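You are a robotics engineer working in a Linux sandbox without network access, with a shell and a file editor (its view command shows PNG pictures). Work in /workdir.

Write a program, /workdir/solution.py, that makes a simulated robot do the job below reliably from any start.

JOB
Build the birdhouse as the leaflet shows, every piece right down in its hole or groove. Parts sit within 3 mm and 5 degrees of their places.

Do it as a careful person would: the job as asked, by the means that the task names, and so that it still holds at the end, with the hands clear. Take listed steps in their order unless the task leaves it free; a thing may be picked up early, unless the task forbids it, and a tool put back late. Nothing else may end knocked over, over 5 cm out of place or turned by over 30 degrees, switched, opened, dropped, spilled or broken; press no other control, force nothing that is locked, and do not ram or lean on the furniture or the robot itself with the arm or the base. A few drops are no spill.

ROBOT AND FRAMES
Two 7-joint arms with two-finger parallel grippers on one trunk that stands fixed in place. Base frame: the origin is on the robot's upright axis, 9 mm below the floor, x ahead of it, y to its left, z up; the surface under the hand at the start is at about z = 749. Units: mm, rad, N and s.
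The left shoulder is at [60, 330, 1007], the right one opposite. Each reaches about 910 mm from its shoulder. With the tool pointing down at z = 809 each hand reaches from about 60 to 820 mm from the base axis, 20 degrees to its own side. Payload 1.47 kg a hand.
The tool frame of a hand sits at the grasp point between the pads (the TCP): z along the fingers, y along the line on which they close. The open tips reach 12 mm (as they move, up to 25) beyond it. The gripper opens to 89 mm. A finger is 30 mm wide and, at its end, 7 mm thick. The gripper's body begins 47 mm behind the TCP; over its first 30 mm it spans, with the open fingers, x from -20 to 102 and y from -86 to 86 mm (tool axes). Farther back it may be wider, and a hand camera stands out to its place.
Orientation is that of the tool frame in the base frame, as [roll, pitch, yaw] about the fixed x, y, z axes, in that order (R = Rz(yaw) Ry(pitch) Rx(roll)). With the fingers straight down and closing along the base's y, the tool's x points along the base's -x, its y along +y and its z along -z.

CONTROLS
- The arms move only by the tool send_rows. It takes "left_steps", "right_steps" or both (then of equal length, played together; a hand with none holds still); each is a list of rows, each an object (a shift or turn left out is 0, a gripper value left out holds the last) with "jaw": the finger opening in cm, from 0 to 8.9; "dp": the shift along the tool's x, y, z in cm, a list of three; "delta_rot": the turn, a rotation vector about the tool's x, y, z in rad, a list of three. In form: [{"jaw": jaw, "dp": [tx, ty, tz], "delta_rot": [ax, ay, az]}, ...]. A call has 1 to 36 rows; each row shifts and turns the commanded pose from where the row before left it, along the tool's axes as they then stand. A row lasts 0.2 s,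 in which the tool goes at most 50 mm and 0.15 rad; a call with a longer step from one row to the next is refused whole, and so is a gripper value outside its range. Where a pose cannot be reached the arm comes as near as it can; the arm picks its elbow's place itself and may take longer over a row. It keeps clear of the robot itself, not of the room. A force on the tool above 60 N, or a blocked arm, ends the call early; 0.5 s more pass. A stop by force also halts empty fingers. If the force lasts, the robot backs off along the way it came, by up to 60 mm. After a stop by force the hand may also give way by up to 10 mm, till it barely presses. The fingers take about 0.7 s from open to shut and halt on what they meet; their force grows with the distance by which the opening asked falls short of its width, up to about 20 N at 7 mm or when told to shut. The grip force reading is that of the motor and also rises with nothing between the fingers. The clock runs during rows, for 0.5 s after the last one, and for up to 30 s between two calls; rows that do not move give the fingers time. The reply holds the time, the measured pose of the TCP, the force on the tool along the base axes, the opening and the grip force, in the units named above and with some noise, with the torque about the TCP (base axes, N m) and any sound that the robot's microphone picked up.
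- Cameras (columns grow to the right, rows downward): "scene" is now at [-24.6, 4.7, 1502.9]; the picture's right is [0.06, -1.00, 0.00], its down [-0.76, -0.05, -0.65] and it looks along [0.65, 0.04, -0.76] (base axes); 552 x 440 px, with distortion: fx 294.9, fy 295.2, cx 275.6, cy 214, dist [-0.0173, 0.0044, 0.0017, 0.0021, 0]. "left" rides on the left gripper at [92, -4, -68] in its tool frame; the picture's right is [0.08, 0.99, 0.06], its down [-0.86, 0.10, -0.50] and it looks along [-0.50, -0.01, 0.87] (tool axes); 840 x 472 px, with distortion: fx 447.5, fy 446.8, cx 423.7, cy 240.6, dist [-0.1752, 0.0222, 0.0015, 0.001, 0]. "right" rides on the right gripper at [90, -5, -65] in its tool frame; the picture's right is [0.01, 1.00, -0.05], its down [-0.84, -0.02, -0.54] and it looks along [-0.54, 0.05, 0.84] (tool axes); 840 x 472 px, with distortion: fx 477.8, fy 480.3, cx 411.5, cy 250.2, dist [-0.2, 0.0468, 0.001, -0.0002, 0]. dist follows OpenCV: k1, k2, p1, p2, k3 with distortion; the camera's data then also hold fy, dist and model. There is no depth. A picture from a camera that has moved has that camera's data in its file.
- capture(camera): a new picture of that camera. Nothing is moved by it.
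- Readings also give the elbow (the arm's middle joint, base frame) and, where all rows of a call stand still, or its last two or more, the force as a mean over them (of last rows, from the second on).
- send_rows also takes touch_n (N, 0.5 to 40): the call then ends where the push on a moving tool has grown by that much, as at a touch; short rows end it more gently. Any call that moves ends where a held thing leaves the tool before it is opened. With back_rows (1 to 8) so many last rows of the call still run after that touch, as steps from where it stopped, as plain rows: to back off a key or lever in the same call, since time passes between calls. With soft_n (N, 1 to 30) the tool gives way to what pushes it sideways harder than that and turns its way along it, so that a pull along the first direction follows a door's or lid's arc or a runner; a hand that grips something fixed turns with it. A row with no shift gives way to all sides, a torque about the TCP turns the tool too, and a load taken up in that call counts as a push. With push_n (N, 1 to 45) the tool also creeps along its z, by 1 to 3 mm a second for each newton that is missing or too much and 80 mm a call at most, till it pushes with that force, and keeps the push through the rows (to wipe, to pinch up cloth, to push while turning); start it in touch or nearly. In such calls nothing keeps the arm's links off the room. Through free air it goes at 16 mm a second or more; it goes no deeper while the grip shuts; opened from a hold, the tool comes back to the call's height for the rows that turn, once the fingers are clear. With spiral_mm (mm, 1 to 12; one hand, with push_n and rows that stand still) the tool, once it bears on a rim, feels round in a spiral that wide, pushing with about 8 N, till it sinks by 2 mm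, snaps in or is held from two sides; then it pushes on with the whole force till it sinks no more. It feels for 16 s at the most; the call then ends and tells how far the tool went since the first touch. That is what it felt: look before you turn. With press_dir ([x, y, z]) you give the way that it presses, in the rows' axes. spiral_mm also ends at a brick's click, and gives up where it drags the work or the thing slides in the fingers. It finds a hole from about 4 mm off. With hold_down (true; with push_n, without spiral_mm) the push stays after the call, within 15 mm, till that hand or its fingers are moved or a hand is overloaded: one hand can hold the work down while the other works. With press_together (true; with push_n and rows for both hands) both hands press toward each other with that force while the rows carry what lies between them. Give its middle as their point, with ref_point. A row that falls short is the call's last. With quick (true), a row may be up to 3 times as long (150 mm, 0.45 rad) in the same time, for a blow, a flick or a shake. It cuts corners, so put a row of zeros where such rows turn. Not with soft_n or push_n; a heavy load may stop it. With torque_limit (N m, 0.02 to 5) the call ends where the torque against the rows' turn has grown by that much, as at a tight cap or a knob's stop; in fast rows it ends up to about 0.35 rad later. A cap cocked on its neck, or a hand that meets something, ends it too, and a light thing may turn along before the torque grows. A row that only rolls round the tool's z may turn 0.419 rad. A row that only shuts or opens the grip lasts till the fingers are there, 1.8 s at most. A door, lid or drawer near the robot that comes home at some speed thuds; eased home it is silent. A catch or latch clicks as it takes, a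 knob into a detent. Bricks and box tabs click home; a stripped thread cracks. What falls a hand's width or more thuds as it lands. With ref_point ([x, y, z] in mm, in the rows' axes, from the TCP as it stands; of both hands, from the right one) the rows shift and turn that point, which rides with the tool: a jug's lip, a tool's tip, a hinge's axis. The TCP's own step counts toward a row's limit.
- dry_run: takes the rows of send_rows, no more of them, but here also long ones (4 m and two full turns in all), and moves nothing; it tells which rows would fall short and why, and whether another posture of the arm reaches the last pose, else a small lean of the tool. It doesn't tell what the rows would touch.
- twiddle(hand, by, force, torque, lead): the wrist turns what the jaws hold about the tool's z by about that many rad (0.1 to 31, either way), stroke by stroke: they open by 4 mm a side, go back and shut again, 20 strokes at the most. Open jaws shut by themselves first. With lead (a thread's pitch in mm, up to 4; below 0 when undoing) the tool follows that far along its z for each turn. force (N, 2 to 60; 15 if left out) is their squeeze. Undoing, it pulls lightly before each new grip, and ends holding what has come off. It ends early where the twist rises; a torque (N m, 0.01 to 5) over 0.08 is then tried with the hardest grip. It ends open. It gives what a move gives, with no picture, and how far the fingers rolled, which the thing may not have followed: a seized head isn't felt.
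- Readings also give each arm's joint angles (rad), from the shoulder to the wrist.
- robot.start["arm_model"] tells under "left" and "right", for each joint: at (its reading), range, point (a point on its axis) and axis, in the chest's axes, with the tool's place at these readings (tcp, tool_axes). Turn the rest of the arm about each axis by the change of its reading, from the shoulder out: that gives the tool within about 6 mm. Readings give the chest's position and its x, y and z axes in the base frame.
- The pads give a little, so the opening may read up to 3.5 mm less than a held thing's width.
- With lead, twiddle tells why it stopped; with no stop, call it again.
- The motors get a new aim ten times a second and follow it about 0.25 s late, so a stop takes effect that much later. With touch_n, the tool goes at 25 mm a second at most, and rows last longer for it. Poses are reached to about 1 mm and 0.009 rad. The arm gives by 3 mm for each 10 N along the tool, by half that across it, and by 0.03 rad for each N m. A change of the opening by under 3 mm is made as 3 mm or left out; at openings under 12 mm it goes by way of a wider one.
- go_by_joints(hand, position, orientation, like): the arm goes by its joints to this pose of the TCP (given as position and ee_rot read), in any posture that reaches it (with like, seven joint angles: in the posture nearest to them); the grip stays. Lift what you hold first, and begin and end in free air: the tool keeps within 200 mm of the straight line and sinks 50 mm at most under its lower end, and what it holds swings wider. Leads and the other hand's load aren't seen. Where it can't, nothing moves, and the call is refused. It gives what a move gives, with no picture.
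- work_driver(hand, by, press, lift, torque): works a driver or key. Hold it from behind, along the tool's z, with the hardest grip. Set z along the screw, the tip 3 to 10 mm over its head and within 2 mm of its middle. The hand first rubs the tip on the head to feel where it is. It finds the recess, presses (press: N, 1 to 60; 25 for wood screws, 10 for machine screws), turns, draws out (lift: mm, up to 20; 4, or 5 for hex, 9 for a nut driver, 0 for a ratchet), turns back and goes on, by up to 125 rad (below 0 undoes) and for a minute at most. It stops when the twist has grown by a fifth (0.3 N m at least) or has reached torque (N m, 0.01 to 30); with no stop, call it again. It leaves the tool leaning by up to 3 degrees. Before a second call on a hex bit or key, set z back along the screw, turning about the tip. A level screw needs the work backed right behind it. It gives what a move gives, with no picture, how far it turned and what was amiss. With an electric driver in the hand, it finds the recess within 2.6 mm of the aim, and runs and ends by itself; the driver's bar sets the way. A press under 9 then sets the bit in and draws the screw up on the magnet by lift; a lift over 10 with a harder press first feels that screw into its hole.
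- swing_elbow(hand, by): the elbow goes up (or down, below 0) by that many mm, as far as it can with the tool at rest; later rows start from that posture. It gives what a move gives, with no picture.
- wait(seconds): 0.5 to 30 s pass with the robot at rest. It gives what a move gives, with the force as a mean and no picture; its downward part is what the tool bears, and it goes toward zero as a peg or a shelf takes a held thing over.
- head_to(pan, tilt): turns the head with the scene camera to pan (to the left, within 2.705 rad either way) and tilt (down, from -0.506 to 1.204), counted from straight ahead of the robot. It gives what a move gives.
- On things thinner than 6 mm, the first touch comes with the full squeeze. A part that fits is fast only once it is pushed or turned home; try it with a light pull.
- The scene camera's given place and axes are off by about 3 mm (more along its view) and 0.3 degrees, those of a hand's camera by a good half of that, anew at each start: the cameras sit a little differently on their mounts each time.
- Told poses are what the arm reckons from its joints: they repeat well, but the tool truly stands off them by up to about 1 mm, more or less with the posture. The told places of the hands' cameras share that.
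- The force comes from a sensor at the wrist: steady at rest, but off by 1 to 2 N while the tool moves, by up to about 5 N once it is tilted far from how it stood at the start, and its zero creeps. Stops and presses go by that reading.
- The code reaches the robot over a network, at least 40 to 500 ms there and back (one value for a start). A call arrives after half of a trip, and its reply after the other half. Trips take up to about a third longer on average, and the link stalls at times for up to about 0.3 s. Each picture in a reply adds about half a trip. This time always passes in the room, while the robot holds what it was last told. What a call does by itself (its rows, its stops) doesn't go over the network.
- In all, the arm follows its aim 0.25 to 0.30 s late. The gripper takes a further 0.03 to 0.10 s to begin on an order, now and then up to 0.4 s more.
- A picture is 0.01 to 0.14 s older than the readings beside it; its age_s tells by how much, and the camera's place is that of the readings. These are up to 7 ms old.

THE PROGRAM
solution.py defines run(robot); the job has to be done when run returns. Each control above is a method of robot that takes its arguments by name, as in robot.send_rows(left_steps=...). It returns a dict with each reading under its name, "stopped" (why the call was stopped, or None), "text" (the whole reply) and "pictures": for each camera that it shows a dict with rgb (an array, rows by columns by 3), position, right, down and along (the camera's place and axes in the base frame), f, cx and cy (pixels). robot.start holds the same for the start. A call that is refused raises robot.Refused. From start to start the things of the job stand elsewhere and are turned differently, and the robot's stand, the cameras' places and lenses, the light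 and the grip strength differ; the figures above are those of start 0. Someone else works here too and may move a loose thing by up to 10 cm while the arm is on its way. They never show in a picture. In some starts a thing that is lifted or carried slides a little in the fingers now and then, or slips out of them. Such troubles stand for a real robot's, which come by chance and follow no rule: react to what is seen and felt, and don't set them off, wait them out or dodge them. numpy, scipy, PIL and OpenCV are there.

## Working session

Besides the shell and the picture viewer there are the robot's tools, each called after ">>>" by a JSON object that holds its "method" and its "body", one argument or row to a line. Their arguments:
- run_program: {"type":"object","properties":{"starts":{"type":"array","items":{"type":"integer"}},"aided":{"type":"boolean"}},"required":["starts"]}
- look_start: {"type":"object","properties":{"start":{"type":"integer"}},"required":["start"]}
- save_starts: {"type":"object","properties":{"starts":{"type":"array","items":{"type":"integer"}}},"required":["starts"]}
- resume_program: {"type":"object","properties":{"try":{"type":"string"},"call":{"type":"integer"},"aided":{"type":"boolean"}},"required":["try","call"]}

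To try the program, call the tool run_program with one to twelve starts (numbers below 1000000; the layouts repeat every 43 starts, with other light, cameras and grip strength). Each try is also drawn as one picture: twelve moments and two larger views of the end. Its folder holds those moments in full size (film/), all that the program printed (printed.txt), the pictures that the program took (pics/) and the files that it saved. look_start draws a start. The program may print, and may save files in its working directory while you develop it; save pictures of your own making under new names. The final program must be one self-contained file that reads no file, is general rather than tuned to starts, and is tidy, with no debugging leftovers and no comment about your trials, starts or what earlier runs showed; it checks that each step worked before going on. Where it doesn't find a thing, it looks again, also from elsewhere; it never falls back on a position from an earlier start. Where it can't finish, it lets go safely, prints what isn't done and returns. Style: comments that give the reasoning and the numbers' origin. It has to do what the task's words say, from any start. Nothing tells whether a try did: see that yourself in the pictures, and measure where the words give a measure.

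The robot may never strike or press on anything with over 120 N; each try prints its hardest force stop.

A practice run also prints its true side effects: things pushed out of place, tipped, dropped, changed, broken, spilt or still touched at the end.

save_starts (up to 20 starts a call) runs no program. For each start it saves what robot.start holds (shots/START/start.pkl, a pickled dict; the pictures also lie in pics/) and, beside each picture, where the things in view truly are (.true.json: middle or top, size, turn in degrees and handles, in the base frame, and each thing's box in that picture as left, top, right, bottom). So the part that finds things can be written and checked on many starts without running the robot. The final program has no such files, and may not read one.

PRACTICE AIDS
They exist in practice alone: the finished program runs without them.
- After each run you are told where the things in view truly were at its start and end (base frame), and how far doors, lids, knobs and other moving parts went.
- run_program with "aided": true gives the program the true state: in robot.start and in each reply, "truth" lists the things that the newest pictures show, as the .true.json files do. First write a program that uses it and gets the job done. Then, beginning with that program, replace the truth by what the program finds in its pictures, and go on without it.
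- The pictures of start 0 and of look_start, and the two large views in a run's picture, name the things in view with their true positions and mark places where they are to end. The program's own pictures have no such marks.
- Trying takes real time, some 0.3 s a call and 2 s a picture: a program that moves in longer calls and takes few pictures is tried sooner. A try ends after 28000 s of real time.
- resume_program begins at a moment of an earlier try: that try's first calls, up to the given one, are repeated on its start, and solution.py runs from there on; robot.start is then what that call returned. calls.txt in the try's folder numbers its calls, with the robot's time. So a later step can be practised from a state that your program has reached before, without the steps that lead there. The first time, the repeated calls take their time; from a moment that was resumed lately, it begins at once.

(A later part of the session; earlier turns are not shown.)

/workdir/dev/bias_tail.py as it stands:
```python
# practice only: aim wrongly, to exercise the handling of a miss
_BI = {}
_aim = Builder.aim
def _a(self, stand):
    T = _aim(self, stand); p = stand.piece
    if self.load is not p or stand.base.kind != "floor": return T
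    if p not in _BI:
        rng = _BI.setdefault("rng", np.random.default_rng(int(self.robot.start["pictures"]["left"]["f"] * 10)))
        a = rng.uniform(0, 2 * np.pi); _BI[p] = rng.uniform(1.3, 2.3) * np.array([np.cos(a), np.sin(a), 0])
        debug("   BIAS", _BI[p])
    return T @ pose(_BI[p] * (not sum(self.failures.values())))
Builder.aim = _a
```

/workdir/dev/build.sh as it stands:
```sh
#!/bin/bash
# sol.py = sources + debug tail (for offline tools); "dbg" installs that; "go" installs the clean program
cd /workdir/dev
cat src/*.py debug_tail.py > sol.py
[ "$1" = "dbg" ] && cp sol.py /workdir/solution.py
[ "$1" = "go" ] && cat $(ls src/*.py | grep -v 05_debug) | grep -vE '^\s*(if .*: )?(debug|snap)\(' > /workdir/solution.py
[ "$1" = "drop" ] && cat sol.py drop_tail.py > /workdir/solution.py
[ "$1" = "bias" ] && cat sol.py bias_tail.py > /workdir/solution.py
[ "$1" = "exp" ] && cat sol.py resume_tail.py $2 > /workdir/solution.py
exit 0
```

```bash
cd /workdir/dev && ls; cat debug_tail.py; echo ------; cat resume_tail.py; echo -----; cat tools.py | head -120; cat sm.sh r.sh
```

```text
a.png
b.png
base0.py
bias_tail.py
build.sh
c.png
capm.py
col.npy
common.py
debug_tail.py
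dims_ceiling.png
dims_chimney.png
dims_door wall.png
dims_fence.png
dims_floor.png
dims_perch.png
dims_post.png
dims_roof.png
dims_window wall.png
drop_tail.py
e1.py
e2.py
e3.py
e4.py
e5.py
e6.py
e7.py
ed.py
falls016.pkl
fit0.pkl
fit1.pkl
fit19.pkl
fit2.pkl
fit3.pkl
fit30.pkl
fit4.pkl
fit5.pkl
fit6.pkl
fit7.pkl
fit8.pkl
fit9.pkl
leaflets_final.png
lg.sh
m0.png
m1.png
m256.png
m258.png
meas.py
mkres.py
mont.py
o0.txt
o1.txt
prof
r.sh
resume.pkl
resume_tail.py
scene0.pkl
scene1.pkl
scene19.pkl
scene2.pkl
scene3.pkl
scene30.pkl
scene4.pkl
scene5.pkl
scene6.pkl
scene7.pkl
scene8.pkl
scene9.pkl
sm.sh
sol.py
solution_047.py
src
src_012
src_014
src_016
src_028
src_036
src_040
src_042
src_044
src_046
src_047
src_050
src_052
t1.py
t10.py
t11.py
t12.py
t13.py
t14.py
t15.py
t16.py
t17.py
t18.py
t19.py
t2.py
t20.py
t21.py
t22.py
t23.py
t24.py
t25.py
t26.py
t27.py
t28.py
t3.py
t4.py
t5.py
t6.py
t7.py
t8.py
t9.py
t_dims.py
t_fence.py
t_fence2.py
t_inf.py
t_mem.py
t_mem_prep.py
tools.py


import pickle, traceback, time
FOREARM.made = ("forearm", 0)
def _tag(fn, name):
    def f(o):
        s = fn(o); s.made = (name, o); return s
    return f
hand_shape = _tag(hand_shape, "hand"); bulk_shape = _tag(bulk_shape, "bulk")
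PICS, CALLS = [], []
_init = View.__init__
def _view(self, picture, *a, **k):
    _init(self, picture, *a, **k); self.number = picture.get("number"); self.first = self.T.copy()
View.__init__ = _view
_LAST = {}
def _truth(things):
    for t in things:
        if any(w in t["name"] for w in ("floor", "block", "leaflet")):
            c = np.array(t["centre"]); o = _LAST.setdefault(t["name"], c)
            if norm(c - o) > 4: debug("   TRUTH MOVED", t["name"], c - o); _LAST[t["name"]] = c
class Recorder:
    def __init__(self, robot): self.r = robot; self.start = robot.start; self.Refused = robot.Refused
    def __getattr__(self, name):
        def call(**k):
            try: out = getattr(self.r, name)(**k)
            except self.r.Refused as e:
                debug("REFUSED", name, str(e)[:300]); CALLS.append((name, k, str(e), len(LOG))); raise
            if name == "capture" and out.get("truth"): _truth(out["truth"])
            if "sound" in out.get("text", "") or "thud" in out.get("text", ""): debug("   HEARD", [l for l in out["text"].split("\n") if "sound" in l or "thud" in l])
            for p in (out.get("pictures") or {}).values():
                p["number"] = len(PICS); PICS.append({**p, "rgb": cv2.imencode(".png", p["rgb"])[1]})
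            CALLS.append((name, k, {**out, "pictures": {c: p["number"] for c, p in (out.get("pictures") or {}).items()}}, len(LOG)))
            return out
        return call
_run = run
def run(robot):
    t = time.process_time()
    try: _run(Recorder(robot))
    except Exception:
        debug(traceback.format_exc()); print(LOG[-1][-200:])
    open("log.txt", "w").write("\n".join(LOG) + "\n")
    pickle.dump(dict(pics=PICS, calls=CALLS, snaps=SNAPS, start={k: v for k, v in robot.start.items() if k != "pictures"}), open("rec.pkl", "wb"))
    print("cpu %.0f pics %d calls %d" % (time.process_time() - t, len(PICS), len(CALLS)))
View.rgb = property(lambda self: self.fine / np.float32(128))
------
# practice only: take the builder's state over from an earlier try
_survey = Builder.survey
def _resume(self):
    o = self.robot.start
    if o["time"] < 1: return _survey(self)
    R = pickle.load(open("/workdir/dev/resume.pkl", "rb"))
    key = min(R, key=lambda k: abs(R[k]["time"] - o["time"]) + 10 * norm(R[k]["at"] - np.r_[o["left_position"], o["right_position"], o["left_joint angles"]]))
    r = R[key]; d = r["snap"]; S = self.scene; debug("RESUMED", key, o["time"], r["time"])
    S.z, S.scale, S.tints = d["z"], d["scale"], d["tints"]; S.table = Thing("table", d["table"][0], 1, Shape([box(*2 * d["table"][1][:2], S.z - 1, S.z)]))
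    S.things = [Thing(*x[:3]) for x in d["things"]]; S.base = {S.things[a]: S.things[b] for a, b in d["base"].items()}
    self.rig.mounts.update(r["mounts"]); self.rig.lenses = r["lenses"]; F = S.one("floor")
    for t in S.group(F)[1:]:
        self.seats[t] = inv(F.T) @ min((like for p in STEPS[t.kind][1] for like in likenesses(t, F.seat(*p))), key=lambda T: norm(t.at(T).corners - t.corners).max())
    S.things = [t for t in S.things if t in S.base or t.corners[:, 2].min() < S.z + 60]
    self.resumed = True
Builder.survey = _resume
-----
import os
os.environ['OMP_NUM_THREADS']='1';os.environ['OPENBLAS_NUM_THREADS']='1'
from common import *
from sol import *
import sol,time
np.set_printoptions(suppress=True,precision=2,linewidth=200)
KIND={'pink door wall':'door wall','red chimney':'chimney','yellow perch':'perch','birdhouse floor':'floor','post block':'post rack','picket fence':'fence','green plain wall':'plain wall','cream window wall':'window wall','blue roof':'roof','wall block':'wall rack','pine ceiling board':'ceiling','grooved corner post':'post'}
def tool_of(r,h): return pose(r[h+'_position'],Rotation.from_euler('xyz',r[h+'_ee_rot']).as_matrix())
def load_views(s):
    V=[];D=survey(s)
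    for d in D:
        r=d['read'];hands=[Thing('hand',tool_of(r,h),shape=hand_shape(round(r[h+'_opening']))) for h in('left','right')]
        v=View(d['pic'],d['cam'],np.eye(4),tool_of(r,d['cam']) if d['cam']!='scene' else None,hands);v.tag=d['tag'];V.append(v)
    return V
def true_things(s):
    T={(t['name'],tuple(t['centre'])):t for t in truth(s%43)}
    try: T.update({(t['name'],tuple(t['centre'])):t for d in survey(s) for t in d['truth']})
    except IndexError: pass
    out=[]
    T=[t for t in T.values() if t["name"] in KIND]
    num=sum(np.dot(t['size'][:2],(SHAPES[KIND[t['name']]].high-SHAPES[KIND[t['name']]].low)[:2]) for t in T if 'block' not in t['name']);den=sum(((SHAPES[KIND[t['name']]].high-SHAPES[KIND[t['name']]].low)[:2]**2).sum() for t in T if 'block' not in t['name'])
    sc=num/den
    for t in T:
        th=Thing(KIND[t['name']],level(*t['centre'][:2],t['foot_top_z'][0],np.radians(t['yaw'])),sc);th.lying=t['tilt']>20;th.centre=np.array(t['centre'])
        if not any(o.kind==th.kind and norm(o.middle-th.middle)<5 for o in out): out.append(th)
    ks=[t.kind for t in out];z=min(t.T[2,3] for t in out)
    if 'post rack' not in ks:
        a=np.mean([t.middle for t in out if t.kind=='post'],0);b=np.mean([t.middle for t in out if t.kind=='fence'],0);c=b+(a-b)*40/85
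        out.append(Thing('post rack',level(c[0],c[1],z,azimuth(a-b)-np.pi/2),sc))
    if 'wall rack' not in ks:
        W=[t for t in out if t.kind in WALLS];c=np.mean([t.middle for t in W],0)
        out.append(Thing('wall rack',level(c[0],c[1],z,azimuth(W[0].T[:3,0])),sc))
    return out
def overlay(v,things,others=(),zoom=1,crop=None,pad=25):
    im=np.clip(v.rgb,0,255).astype(np.uint8)
    E=measure_edges(things,[v],list(things)+list(others),3,3)
    x0=y0=0
    if crop is not None:
        P=np.vstack([v.project(t.corners)[0] for t in crop]);x0,y0=np.clip(P.min(0)-pad,0,v.size-20).astype(int);x1,y1=np.clip(P.max(0)+pad,20,v.size).astype(int);im=im[y0:y1,x0:x1]
        if zoom>10: zoom=min(zoom/im.shape[0],zoom/im.shape[1])
    im=cv2.resize(im,None,fx=zoom,fy=zoom,interpolation=cv2.INTER_CUBIC if zoom>1 else cv2.INTER_AREA)
    for e in E:
        for p,s in zip(e.pixels,e.support()):
            q=((p-(x0,y0)+.5)*zoom-.5).round().astype(int)
            if 0<=q[0]<im.shape[1]-1 and 0<=q[1]<im.shape[0]-1: im[q[1]:q[1]+2,q[0]:q[0]+2]=(0,255,255) if s>.4 else (255,0,255)
    return im
def true_scene(s):
    S=Scene();TT=true_things(s);S.scale=TT[0].scale;S.z=min(t.T[2,3] for t in TT);S.table=Thing('table',level(700,0,0),1,Shape([box(800,1600,0,S.z)]))
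    for kind in('floor','post rack','wall rack','roof','ceiling','perch','chimney'):
        c=[t for t in TT if t.kind==kind]
        if not c: continue
        g=carried(S.kit(kind),c[0].T)
        if getattr(c[0],"lying",0):
            r=S.rests(g[0])[1];g[0].T=level(*c[0].centre[:2],0,azimuth(c[0].T[:3,0]))@r
        S.things+=g
        for t in g[1:]:
            S.base[t]=g[0]
            if kind=='wall rack':
                q=min(TT,key=lambda q:norm(q.middle-t.middle));t.kind=q.kind if q.kind in WALLS and norm(q.middle-t.middle)<8 else None
        if kind=='wall rack':
            left=list(WALLS)
            for t in g[1:]:
                if t.kind: left.remove(t.kind)
            for t in g[1:]: t.kind=t.kind or left.pop();t.shape=SHAPES[t.kind]
    for k in('perch','chimney'):
        if S.one(k).T[2,3]>S.z+6 and tilt_of(S.one(k).T)<.2: S.base[S.one(k)]=S.one('post rack')
    for t in truth(s):
        if 'leaflet' in t['name']: S.things.append(Thing('leaflet',level(*t['centre'][:2],S.z,np.radians(t['yaw'])),t['size'][0]/420));break
    return S
class Rec:
    def __init__(self,s,run=None):
        self.dir=sorted(glob.glob(f'/workdir/runs/{run or "*"}_start{s}/rec.pkl'))[-1][:-8];self.__dict__.update(pickle.load(open(self.dir+'/rec.pkl','rb')));self.log=open(self.dir+'/log.txt').read().split('\n')
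    def pic(self,n): return {**self.pics[n],'rgb':cv2.imdecode(self.pics[n]['rgb'],1)}
    def state(self,i,first=False):
        d=self.snaps[i]
        def un(x): return Thing(*x[:3],None if x[3] is None else FOREARM if x[3][0]=='forearm' else (hand_shape if x[3][0]=='hand' else bulk_shape)(x[3][1]))
        S=Scene();S.z,S.scale,S.tints=d['z'],d['scale'],d['tints'];S.table=Thing('table',d['table'][0],1,Shape([box(*2*d['table'][1][:2],S.z-1,S.z)]))
        S.things=[un(x) for x in d['things']];S.base={S.things[a]:S.things[b] for a,b in d['base'].items()};V=[]
        for n,c,T,tool,h,T0 in d['views']:
            v=View(self.pic(n),c,np.eye(4),tool,[un(x) for x in h]);v.T=T0 if first else T;V.append(v)
        return S,V
    def show(self,idx,kind=None,size=520,cols=None,pad=60):
        ims=[]
        for i in idx:
            S,V=self.state(i);crop=None
            if kind: crop=[min(S.all(kind),key=lambda t:norm(t.middle-V[0].tool[:3,3]))]
            ims+=[overlay(v,S.things,zoom=size if crop else size/v.size[0],crop=crop,pad=pad) for v in V]
        grid(ims,cols or min(len(ims),4 if kind else 3))
class Fake:
    "kinematic stand-in that shows the nearest survey picture; for catching coding errors only"
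    class Refused(Exception): pass
    def __init__(self,s):
        self.start=start(s);self.T={h:tool_of(self.start,h) for h in SIDE};self.o={h:89 for h in SIDE};self.D=survey(s);self.t=0
    def read(self):
        r={'stopped':None,'text':'','time':self.t}
        for h in SIDE: r.update({h+'_position':self.T[h][:3,3],h+'_ee_rot':Rotation.from_matrix(self.T[h][:3,:3]).as_euler('xyz'),h+'_opening':self.o[h],h+'_contact_force':[0,0,0],h+'_joint angles':[0,0,.4,0,0,0,0]})
        return r
    def send_rows(self,**k):
        for h in SIDE:
            for r in k.get(h+'_steps',[]):
                assert norm(np.array(r.get('dp',[0])))<=5 and norm(np.array(r.get('delta_rot',[0])))<=.15
                self.T[h]=self.T[h]@pose(np.array(r.get('dp',[0,0,0]))*10,rot(r.get('delta_rot',[0,0,0])));self.t+=.2
                if 'jaw' in r: self.o[h]=r['jaw']*10 or self.o[h]-OPEN_TO_TAKE
        self.t+=.8;return self.read()
    def dry_run(self,**k): return {'text':''}
    def head_to(self,**k): return self.read()
    def go_by_joints(self,hand,position,orientation,like): self.T[hand]=pose(position,Rotation.from_euler('xyz',orientation).as_matrix());return self.read()
    def capture(self,camera): return {'pictures':{camera:min((d['pic'] for d in self.D if d['cam']==camera),key=lambda p:camera!='scene' and norm(p['position']-apply(self.T[camera],(90,0,-68))))}}
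def show(items,size=440,pad=50,cols=4):
    ims=[]
    for s,i,k in items:
        S,V=(s if isinstance(s,Rec) else Rec(s)).state(i);c=[min(S.all(k),key=lambda t:min(norm(t.middle-v.tool[:3,3]) for v in V if v.tool is not None))] if k else None
        ims+=[overlay(v,S.things,zoom=size if k else size/v.size[0],crop=c,pad=pad) for v in V]
    grid(ims,cols)
def survey_views(r,count=None):
    "the views of a recorded run's survey, as the rig made them"
    class R: start=r.start
    rig=Rig(R);V=[]
    for name,k,o,l in r.calls:
        if name=='capture':
#!/bin/bash
# one line per start of a run
for d in /workdir/runs/$1_start*; do echo -n "${d##*start} "; awk '/^[a-z].*\(/{printf ";%s",substr($1,1,2)} /FELT/{printf " felt"} /MISSED/{printf " MISS"} /SLID/{printf " s"} /TOUCHED/{printf " TOUCH"} /no vantage/{printf " nv"} /TROUBLE/{printf " T"} /STROKE/{printf " stroke"} / plan /{printf " %.0f",$2} /   check/{printf "c"}' $d/log.txt; echo; done
#!/bin/bash
# run python from stdin with the tools loaded
cd /workdir/dev; python -c "
from tools import *
import sys
exec(sys.stdin.read())"
```

```bash
cd /workdir/dev && cat src/40_search.py; ls ../runs/053_start278/pics/*.png | tail -50 | xargs -n1 basename | tr '\n' ' '
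```

```text
# ----------------------------------------------------------------------------------------------
# Searching by colour, for poses near enough that the edges can take over
# ----------------------------------------------------------------------------------------------

# Taken against that of the table top in the same camera, a tint hardly depends on light and colour
# cast. For each paint, from TABLE to DARK, as sampled on the kit: the mean (3), the deviations (3)
# and the correlations (3).
PAINTS = np.array([
    (0.00, 0.00, -0.01, 0.018, 0.037, 0.19, 0.17, -0.32, -0.67),
    (0.50, 0.36, 1.06, 0.090, 0.134, 0.22, 0.13, -0.02, -0.05),
    (0.33, 0.26, 1.57, 0.059, 0.103, 0.31, 0.01, -0.04, -0.53),
    (0.18, 0.01, 1.59, 0.044, 0.075, 0.29, 0.36, -0.51, -0.55),
    (0.19, 0.09, 1.65, 0.051, 0.077, 0.25, 0.18, -0.43, -0.46),
    (0.54, -0.13, 1.28, 0.070, 0.100, 0.23, -0.34, -0.35, -0.44),
    (-0.02, 0.05, 1.46, 0.046, 0.058, 0.22, 0.27, -0.44, -0.43),
    (-0.02, -0.30, 1.13, 0.053, 0.100, 0.28, 0.46, 0.06, -0.25),
    (0.25, 0.54, 1.75, 0.070, 0.162, 0.25, 0.65, -0.51, -0.35),
    (0.61, 0.18, 0.91, 0.116, 0.152, 0.33, -0.14, -0.30, -0.21),
    (0.58, 0.30, 0.27, 0.180, 0.220, 0.65, 0.33, -0.70, -0.20)])
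CAST_SHARE = (0.8, 0.5, 0.7)  # so much of a change in the table's tint shows on the other paints
GREEN, GREEN_SPREAD = np.array([-0.09, 0.34, 4.85]), np.array([0.06, 0.07, 0.3])


def table_tint(views, points):
    """The commonest tint about the table's green, at points that mostly lie on the table."""
    pixels = [v.project(points)[0] for v in views]
    seen = tints(np.vstack([v.sample(p)[v.shows(p)] for v, p in zip(views, pixels)]))
    tint = GREEN
    for width in np.linspace(2, 0.5, 12):
        weight = np.exp(-0.5 * norm((seen - tint) / GREEN_SPREAD / width) ** 2) + 1e-12
        tint = weight @ seen / weight.sum()
    return tint


def misfit(off, paint):
    """How ill a paint fits tints so far off its mean: -2 log of a Student's t with 6 degrees."""
    deviations, (a, b, c) = PAINTS[paint, 3:6], PAINTS[paint, 6:]
    spread = np.outer(deviations, deviations) * [[1, a, b], [a, 1, c], [b, c, 1]]
    squares = (off @ np.linalg.inv(spread) * off).sum(-1)
    return 9 * np.log1p(squares / 6) + np.log(np.linalg.det(spread))


def paint_misfits(seen, table):
    """The misfit of each paint, along a new last axis."""
    means = [table] + list(PAINTS[1:, :3] + table * CAST_SHARE)
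    misfits = np.stack([misfit(seen - mean, paint) for paint, mean in enumerate(means)], -1)
    # Where even the green is nearly at its limit of 255, any pale paint may have burnt out.
    burnt = (seen[..., 2:] > np.log(240)) & (PAINTS[:, 2] > 1.2)
    return np.where(burnt, misfits.min(-1, keepdims=True) - 6, misfits)


class Evidence:
    """What a view shows that the known things don't explain, for each paint: 1 where a pixel has
    that paint, 0 where it has some other new one, and -1 where it looks as expected."""

    def __init__(self, view, table, known):
        self.view = view
        v, u = np.mgrid[:view.size[1]:2, :view.size[0]:2]
        seen = tints(view.sample(np.dstack([u, v])))
        misfits = paint_misfits(seen, table)
        rays = np.dstack([(np.dstack([u, v]) - view.centre) / view.f, np.ones(u.shape)])
        self.rays = rays = (unit(rays) @ view.T[:3, :3].T).astype(np.float32)
        self.range = np.where(view.valid[::2, ::2], 2000.0, 0.0)  # to the first known surface
        surfaces = np.full(u.shape, -1)  # numbered by thing and paint
        for i, thing in enumerate(list(known) + view.hands):
            to = thing.middle - view.eye
            near = to @ to - np.maximum(rays @ to, 0) ** 2 < thing.radius ** 2
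            entries = 2000 * thing.shape.entries(
                thing.local(view.eye), thing.local(view.eye + 2000 * rays[near]), 0.7)
            own = i * len(PAINTS) + np.array([p.colour for p in thing.shape.prisms])
            nearer = entries.min(1) < self.range[near]
            surfaces[near] = np.where(nearer, own[entries.argmin(1)], surfaces[near])
            self.range[near] = np.minimum(entries.min(1), self.range[near])
        expected = misfits[..., TABLE].copy()
        for surface in np.unique(surfaces[surfaces >= 0]):
            # A known surface may also look as most of it does in this view.
            on, paint = surfaces == surface, surface % len(PAINTS)
            as_seen = misfit(seen[on] - np.median(seen[on], 0), paint)
            expected[on] = np.minimum(misfits[on, paint], as_seen)
        better = (expected[..., None] - misfits).astype(np.float32) / 3
        most = better.max(2, keepdims=True)
        self.maps = (np.clip(np.minimum(better, 1.5 + 0.6 * (better - most)), -1, 1)
                     + np.clip(2 * most - 1, -1, 1)).astype(np.float16) / 2

    def keep_to(self, table):
        """Disregard what is seen against the room, which may have any colour."""
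        eye, far = self.view.eye, self.range == 2000
        entries = table.shape.entries(table.local(eye), table.local(eye + 2000 * self.rays[far]))
        self.range[far] = np.where(entries[:, 0] < 1, 2000, 0)

    def at(self, points, paints):
        """The evidence at these points, and whether they could be seen."""
        pixels = np.round(self.view.project(points)[0] / 2)
        u, v = np.moveaxis(np.clip(pixels, 0, (self.view.size - 1) // 2).astype(int), -1, 0)
        seen = ((u == pixels[..., 0]) & (v == pixels[..., 1])
                & (norm(points - self.view.eye) < self.range[v, u] + 5))
        return seen * self.maps[v, u, paints].astype(float), seen


def mean_evidence(evidence, points, paint):
    values, seen = zip(*(e.at(points, paint) for e in evidence))
    return np.sum(values, 0) / (np.sum(seen, 0) + 0.5)


def plane_grid(low, high, z, step):
    x, y = np.mgrid[low[0]:high[0]:step, low[1]:high[1]:step]
    return np.dstack([x, y, np.full(x.shape, z)])


class Template:
    """Samples of the surface of things that stand together, in the frame of the first.

    With a halo, samples of the table round its foot count against a pose where they are covered."""

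    def __init__(self, things, halo, ground):
        rows, first = [], things[0]
        if halo:
            ring = Shape([box(*2.15 * first.shape.high[:2], 0, 1000)])
            points, normals, _, _ = ring.surface_samples(80)
            area = 100 * first.shape.surface_samples(400)[3] / len(points)
            rows.append((first.scale * points * (1, 1, 0), unit(normals + 0.3 * Z),
                         np.full(len(points), first.shape.paint), np.full(len(points), -area)))
        for thing in things:
            count = 400 if thing is first else 60
            points, normals, paints, area = thing.shape.surface_samples(count)
            T = inv(first.T) @ thing.T
            rows.append((apply(T, thing.scale * points), normals @ T[:3, :3].T, paints,
                         np.full(len(points), area)))
        self.points, self.normals, self.paints, self.areas = map(np.concatenate, zip(*rows))
        self.middle, self.radius = first.scale * first.shape.middle, first.radius
        self.corners, self.ground = first.scale * first.shape.corners - self.middle, ground

    def raised(self, R, p):
        """The middles, raised where the thing would else reach into the table."""
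        sunk = self.ground - p[:, 2] - (R[:, 2] @ self.corners.T).min(1)
        return p + np.outer(np.maximum(sunk, 0), Z)

    def scores(self, R, p, evidence):
        """The mean evidence on the surface in sight, at each orientation and middle."""
        points = (self.points - self.middle) @ np.swapaxes(R, 1, 2) + p[:, None]
        normals = self.normals @ np.swapaxes(R, 1, 2)
        total, amount = 0, 0.2 * self.areas.sum()  # a glimpse proves less than a full view
        for e in evidence:
            facing = self.areas * np.maximum((normals * unit(e.view.eye - points)).sum(2), 0)
            values, seen = e.at(points, self.paints)
            total, amount = total + (facing * values).sum(1), amount + np.abs(facing * seen).sum(1)
        return total / amount

    def climb(self, R, p, evidence, free):
        """Better a pose by random steps that shrink: (score, pose). Unless free, it stays level."""
        random = np.random.default_rng(0)
        spread = np.r_[0.15 * self.radius * np.array([1, 1, free]), 0.3 * np.array([free, free, 1])]
        for size in np.geomspace(1, 0.1, 16 if free else 9):
            steps = size * spread * random.normal(size=(24, 6))
            steps[0] = 0
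            turned = Rotation.from_rotvec(steps[:, 3:]).as_matrix() @ R
            moved = self.raised(turned, p + steps[:, :3])
            scores = self.scores(turned, moved, evidence)
            R, p = turned[scores.argmax()], moved[scores.argmax()]
        return scores.max(), pose(p - R @ self.middle, R)


def likely_spots(evidence, grid, allowed, paint, size, count):
    """The count points of the grid round which the paint is densest, size apart."""
    step = norm(grid[1, 0] - grid[0, 0])
    density = np.maximum(mean_evidence(evidence, grid, paint), 0) * allowed
    density = cv2.GaussianBlur(density.astype(np.float32), (0, 0), 0.35 * size / step)
    spots = []
    while len(spots) < count and density.max() > 0.02:
        spots.append(grid.reshape(-1, 3)[density.argmax()])
        density[norm(grid - spots[-1]) < size] = 0
    return spots


def rough_poses(first, template, rests, spots, evidence, free, tries):
    """Distinct poses of a thing, from so many tries at each spot. The better come first, but
    those near a better one are put back, lest one false spot crowd the others out."""
    turned = [level(0, 0, 0, yaw) @ rest for rest in rests for yaw in yaws(first, rest)]
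    R = np.array(turned)[:, :3, :3]
    climbed = []
    for spot in spots:
        p = template.raised(R, spot[None] * (1, 1, free))
        climbed += [template.climb(R[i], p[i], evidence, free)
                    for i in np.argsort(-template.scores(R, p, evidence))[:tries]]
    climbed.sort(key=lambda result: -result[0])
    ranked = []
    for score, T in climbed:
        thing = first.at(T)
        near = [t for _, t in ranked if norm(t.middle - thing.middle) < thing.radius]
        if score > 0.5 * climbed[0][0] and all(apart(t, T) > 0.3 * t.radius for t in near):
            ranked.append((score * 0.85 ** len(near), thing))
    return [thing.T for _, thing in sorted(ranked, key=lambda result: -result[0])]


def yaws(thing, rest):
    """Turns about the upright, 30 degrees apart, in which a resting thing looks different."""
    turns = thing.shape.turns if abs(rest[2, 2]) > 0.99 else 1
    return np.arange(0, 2 * np.pi / turns - 0.01, np.pi / 6)


def likenesses(thing, T):
    """The poses in which the thing looks as it does at T."""
    turns = thing.shape.turns
    return [T @ level(0, 0, 0, 2 * np.pi * k / turns) for k in range(turns)]


def apart(thing, T):
    """How far the thing's farthest corner is from its place at the pose T or at one like it."""
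    return min(norm(thing.at(like).corners - thing.corners).max() for like in likenesses(thing, T))


460_left.png 463_left.png 464_right.png 471_right.png 474_right.png 483_right.png 484_left.png 488_right.png 489_left.png 491_right.png 492_left.png 495_left.png 496_right.png 506_left.png 509_left.png 517_left.png 518_right.png 520_left.png 521_right.png 523_left.png 524_right.png 527_left.png 528_right.png 538_right.png 541_right.png 550_left.png 556_left.png 563_right.png 568_right.png 570_scene.png 589_left.png 594_left.png 601_right.png 606_right.png 608_scene.png 628_left.png 634_left.png 641_right.png 646_right.png 648_scene.png 664_left.png 669_left.png 677_right.png 682_right.png 684_scene.png 704_left.png 709_left.png 717_right.png 721_right.png 723_scene.png 
```

```bash
cd /workdir/dev && python -c "
import cv2,numpy as np
n='538_right 541_right 550_left 556_left 563_right 568_right 601_right 606_right 717_right'.split()
ims=[cv2.resize(cv2.imread(f'../runs/053_start278/pics/{x}.png'),(600,337)) for x in n]
for i,x in zip(ims,n): cv2.putText(i,x,(5,20),0,.6,(255,255,255),2)
cv2.imwrite('m278.png',np.vstack([np.hstack(ims[i:i+3]) for i in (0,3,6)]))"; cp ../solution.py solution_052.py; ./build.sh dbg
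```

```text
(no output)
```

View /workdir/dev/m278.png

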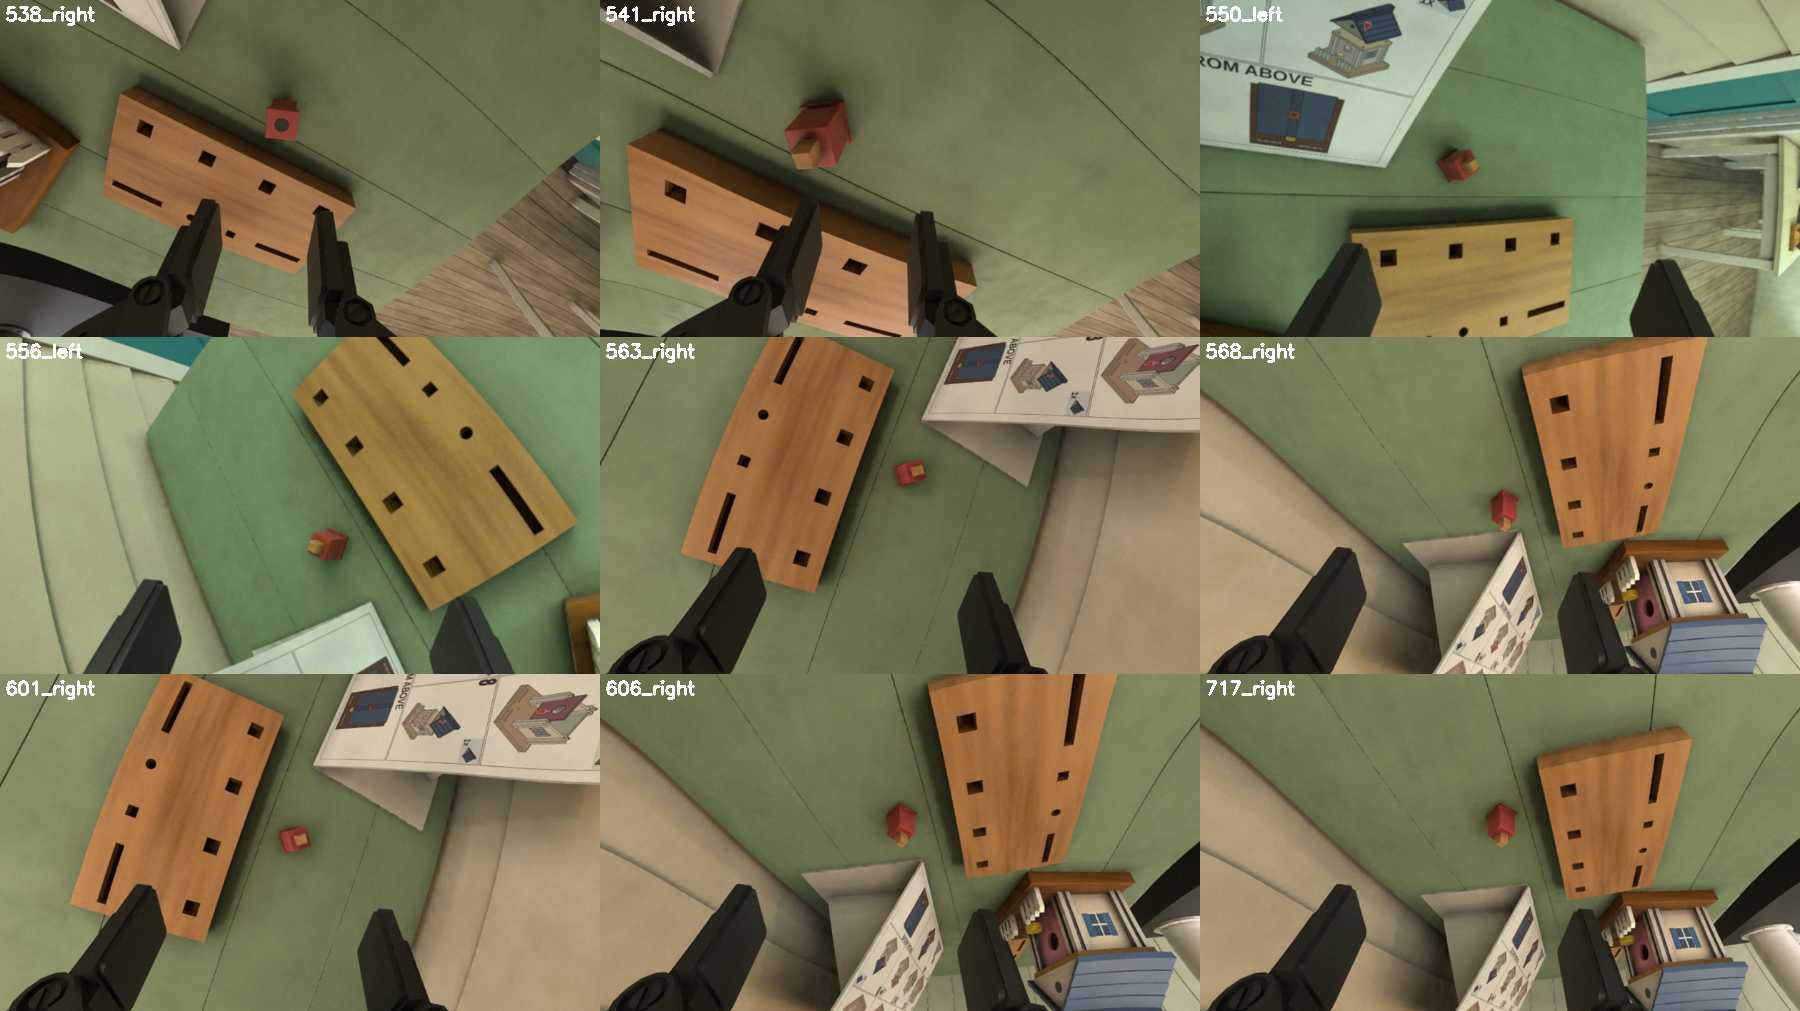

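>>> {"method": "run_program", "body": {
  "starts": [278],
  "aided": false
}}

```text
start 278: the program ran to its end; ended at 1029 s after 527 calls; force stops 0; side effects: none; picture: runs/054_start278/film.png
truly, at the start (base frame, mm): birdhouse floor middle [477.0, -2.0, 751.0], turned 69.0 degrees; grooved corner post middle [619.0, -218.0, 814.0], turned 89.0 degrees; grooved corner post middle [617.0, -288.0, 814.0], turned 89.0 degrees; grooved corner post middle [616.0, -357.0, 814.0], turned 89.0 degrees; grooved corner post middle [614.0, -426.0, 814.0], turned 89.0 degrees; pink door wall middle [537.0, 216.0, 801.0], turned 84.0 degrees; cream window wall middle [553.0, 350.0, 801.0], turned 84.0 degrees; green plain wall middle [631.0, 206.0, 801.0], turned 84.0 degrees; cream window wall middle [647.0, 339.0, 801.0], turned 84.0 degrees; picket fence middle [529.0, -226.0, 777.0], turned 89.0 degrees; picket fence middle [525.0, -415.0, 777.0], turned 89.0 degrees; yellow perch middle [447.0, -141.0, 768.0], turned -93.0 degrees; pine ceiling board middle [384.0, -298.0, 756.0], turned -97.0 degrees; blue roof middle [371.0, 265.0, 785.0], turned -153.0 degrees; red chimney middle [696.0, -335.0, 763.0], turned -68.0 degrees; post block middle [569.0, -321.0, 752.0], turned -91.0 degrees
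truly, at the end (base frame, mm): birdhouse floor middle [477.0, -2.0, 751.0], turned 69.0 degrees; grooved corner post middle [418.0, 82.0, 812.0], turned 69.0 degrees; grooved corner post middle [377.0, -26.0, 812.0], turned -111.0 degrees; green plain wall middle [398.0, 28.0, 814.0], turned 69.0 degrees; cream window wall middle [431.0, -47.0, 814.0], turned -21.0 degrees; picket fence middle [544.0, -84.0, 775.0], turned 69.0 degrees; pine ceiling board middle [453.0, 8.0, 885.0], turned -21.0 degrees; blue roof middle [454.0, 8.0, 923.0], turned -111.0 degrees; red chimney middle [454.0, 8.0, 980.0], turned -20.0 degrees; post block middle [569.0, -321.0, 752.0], turned -91.0 degrees
The birdhouse is built.
cpu 123 pics 157 calls 527
```

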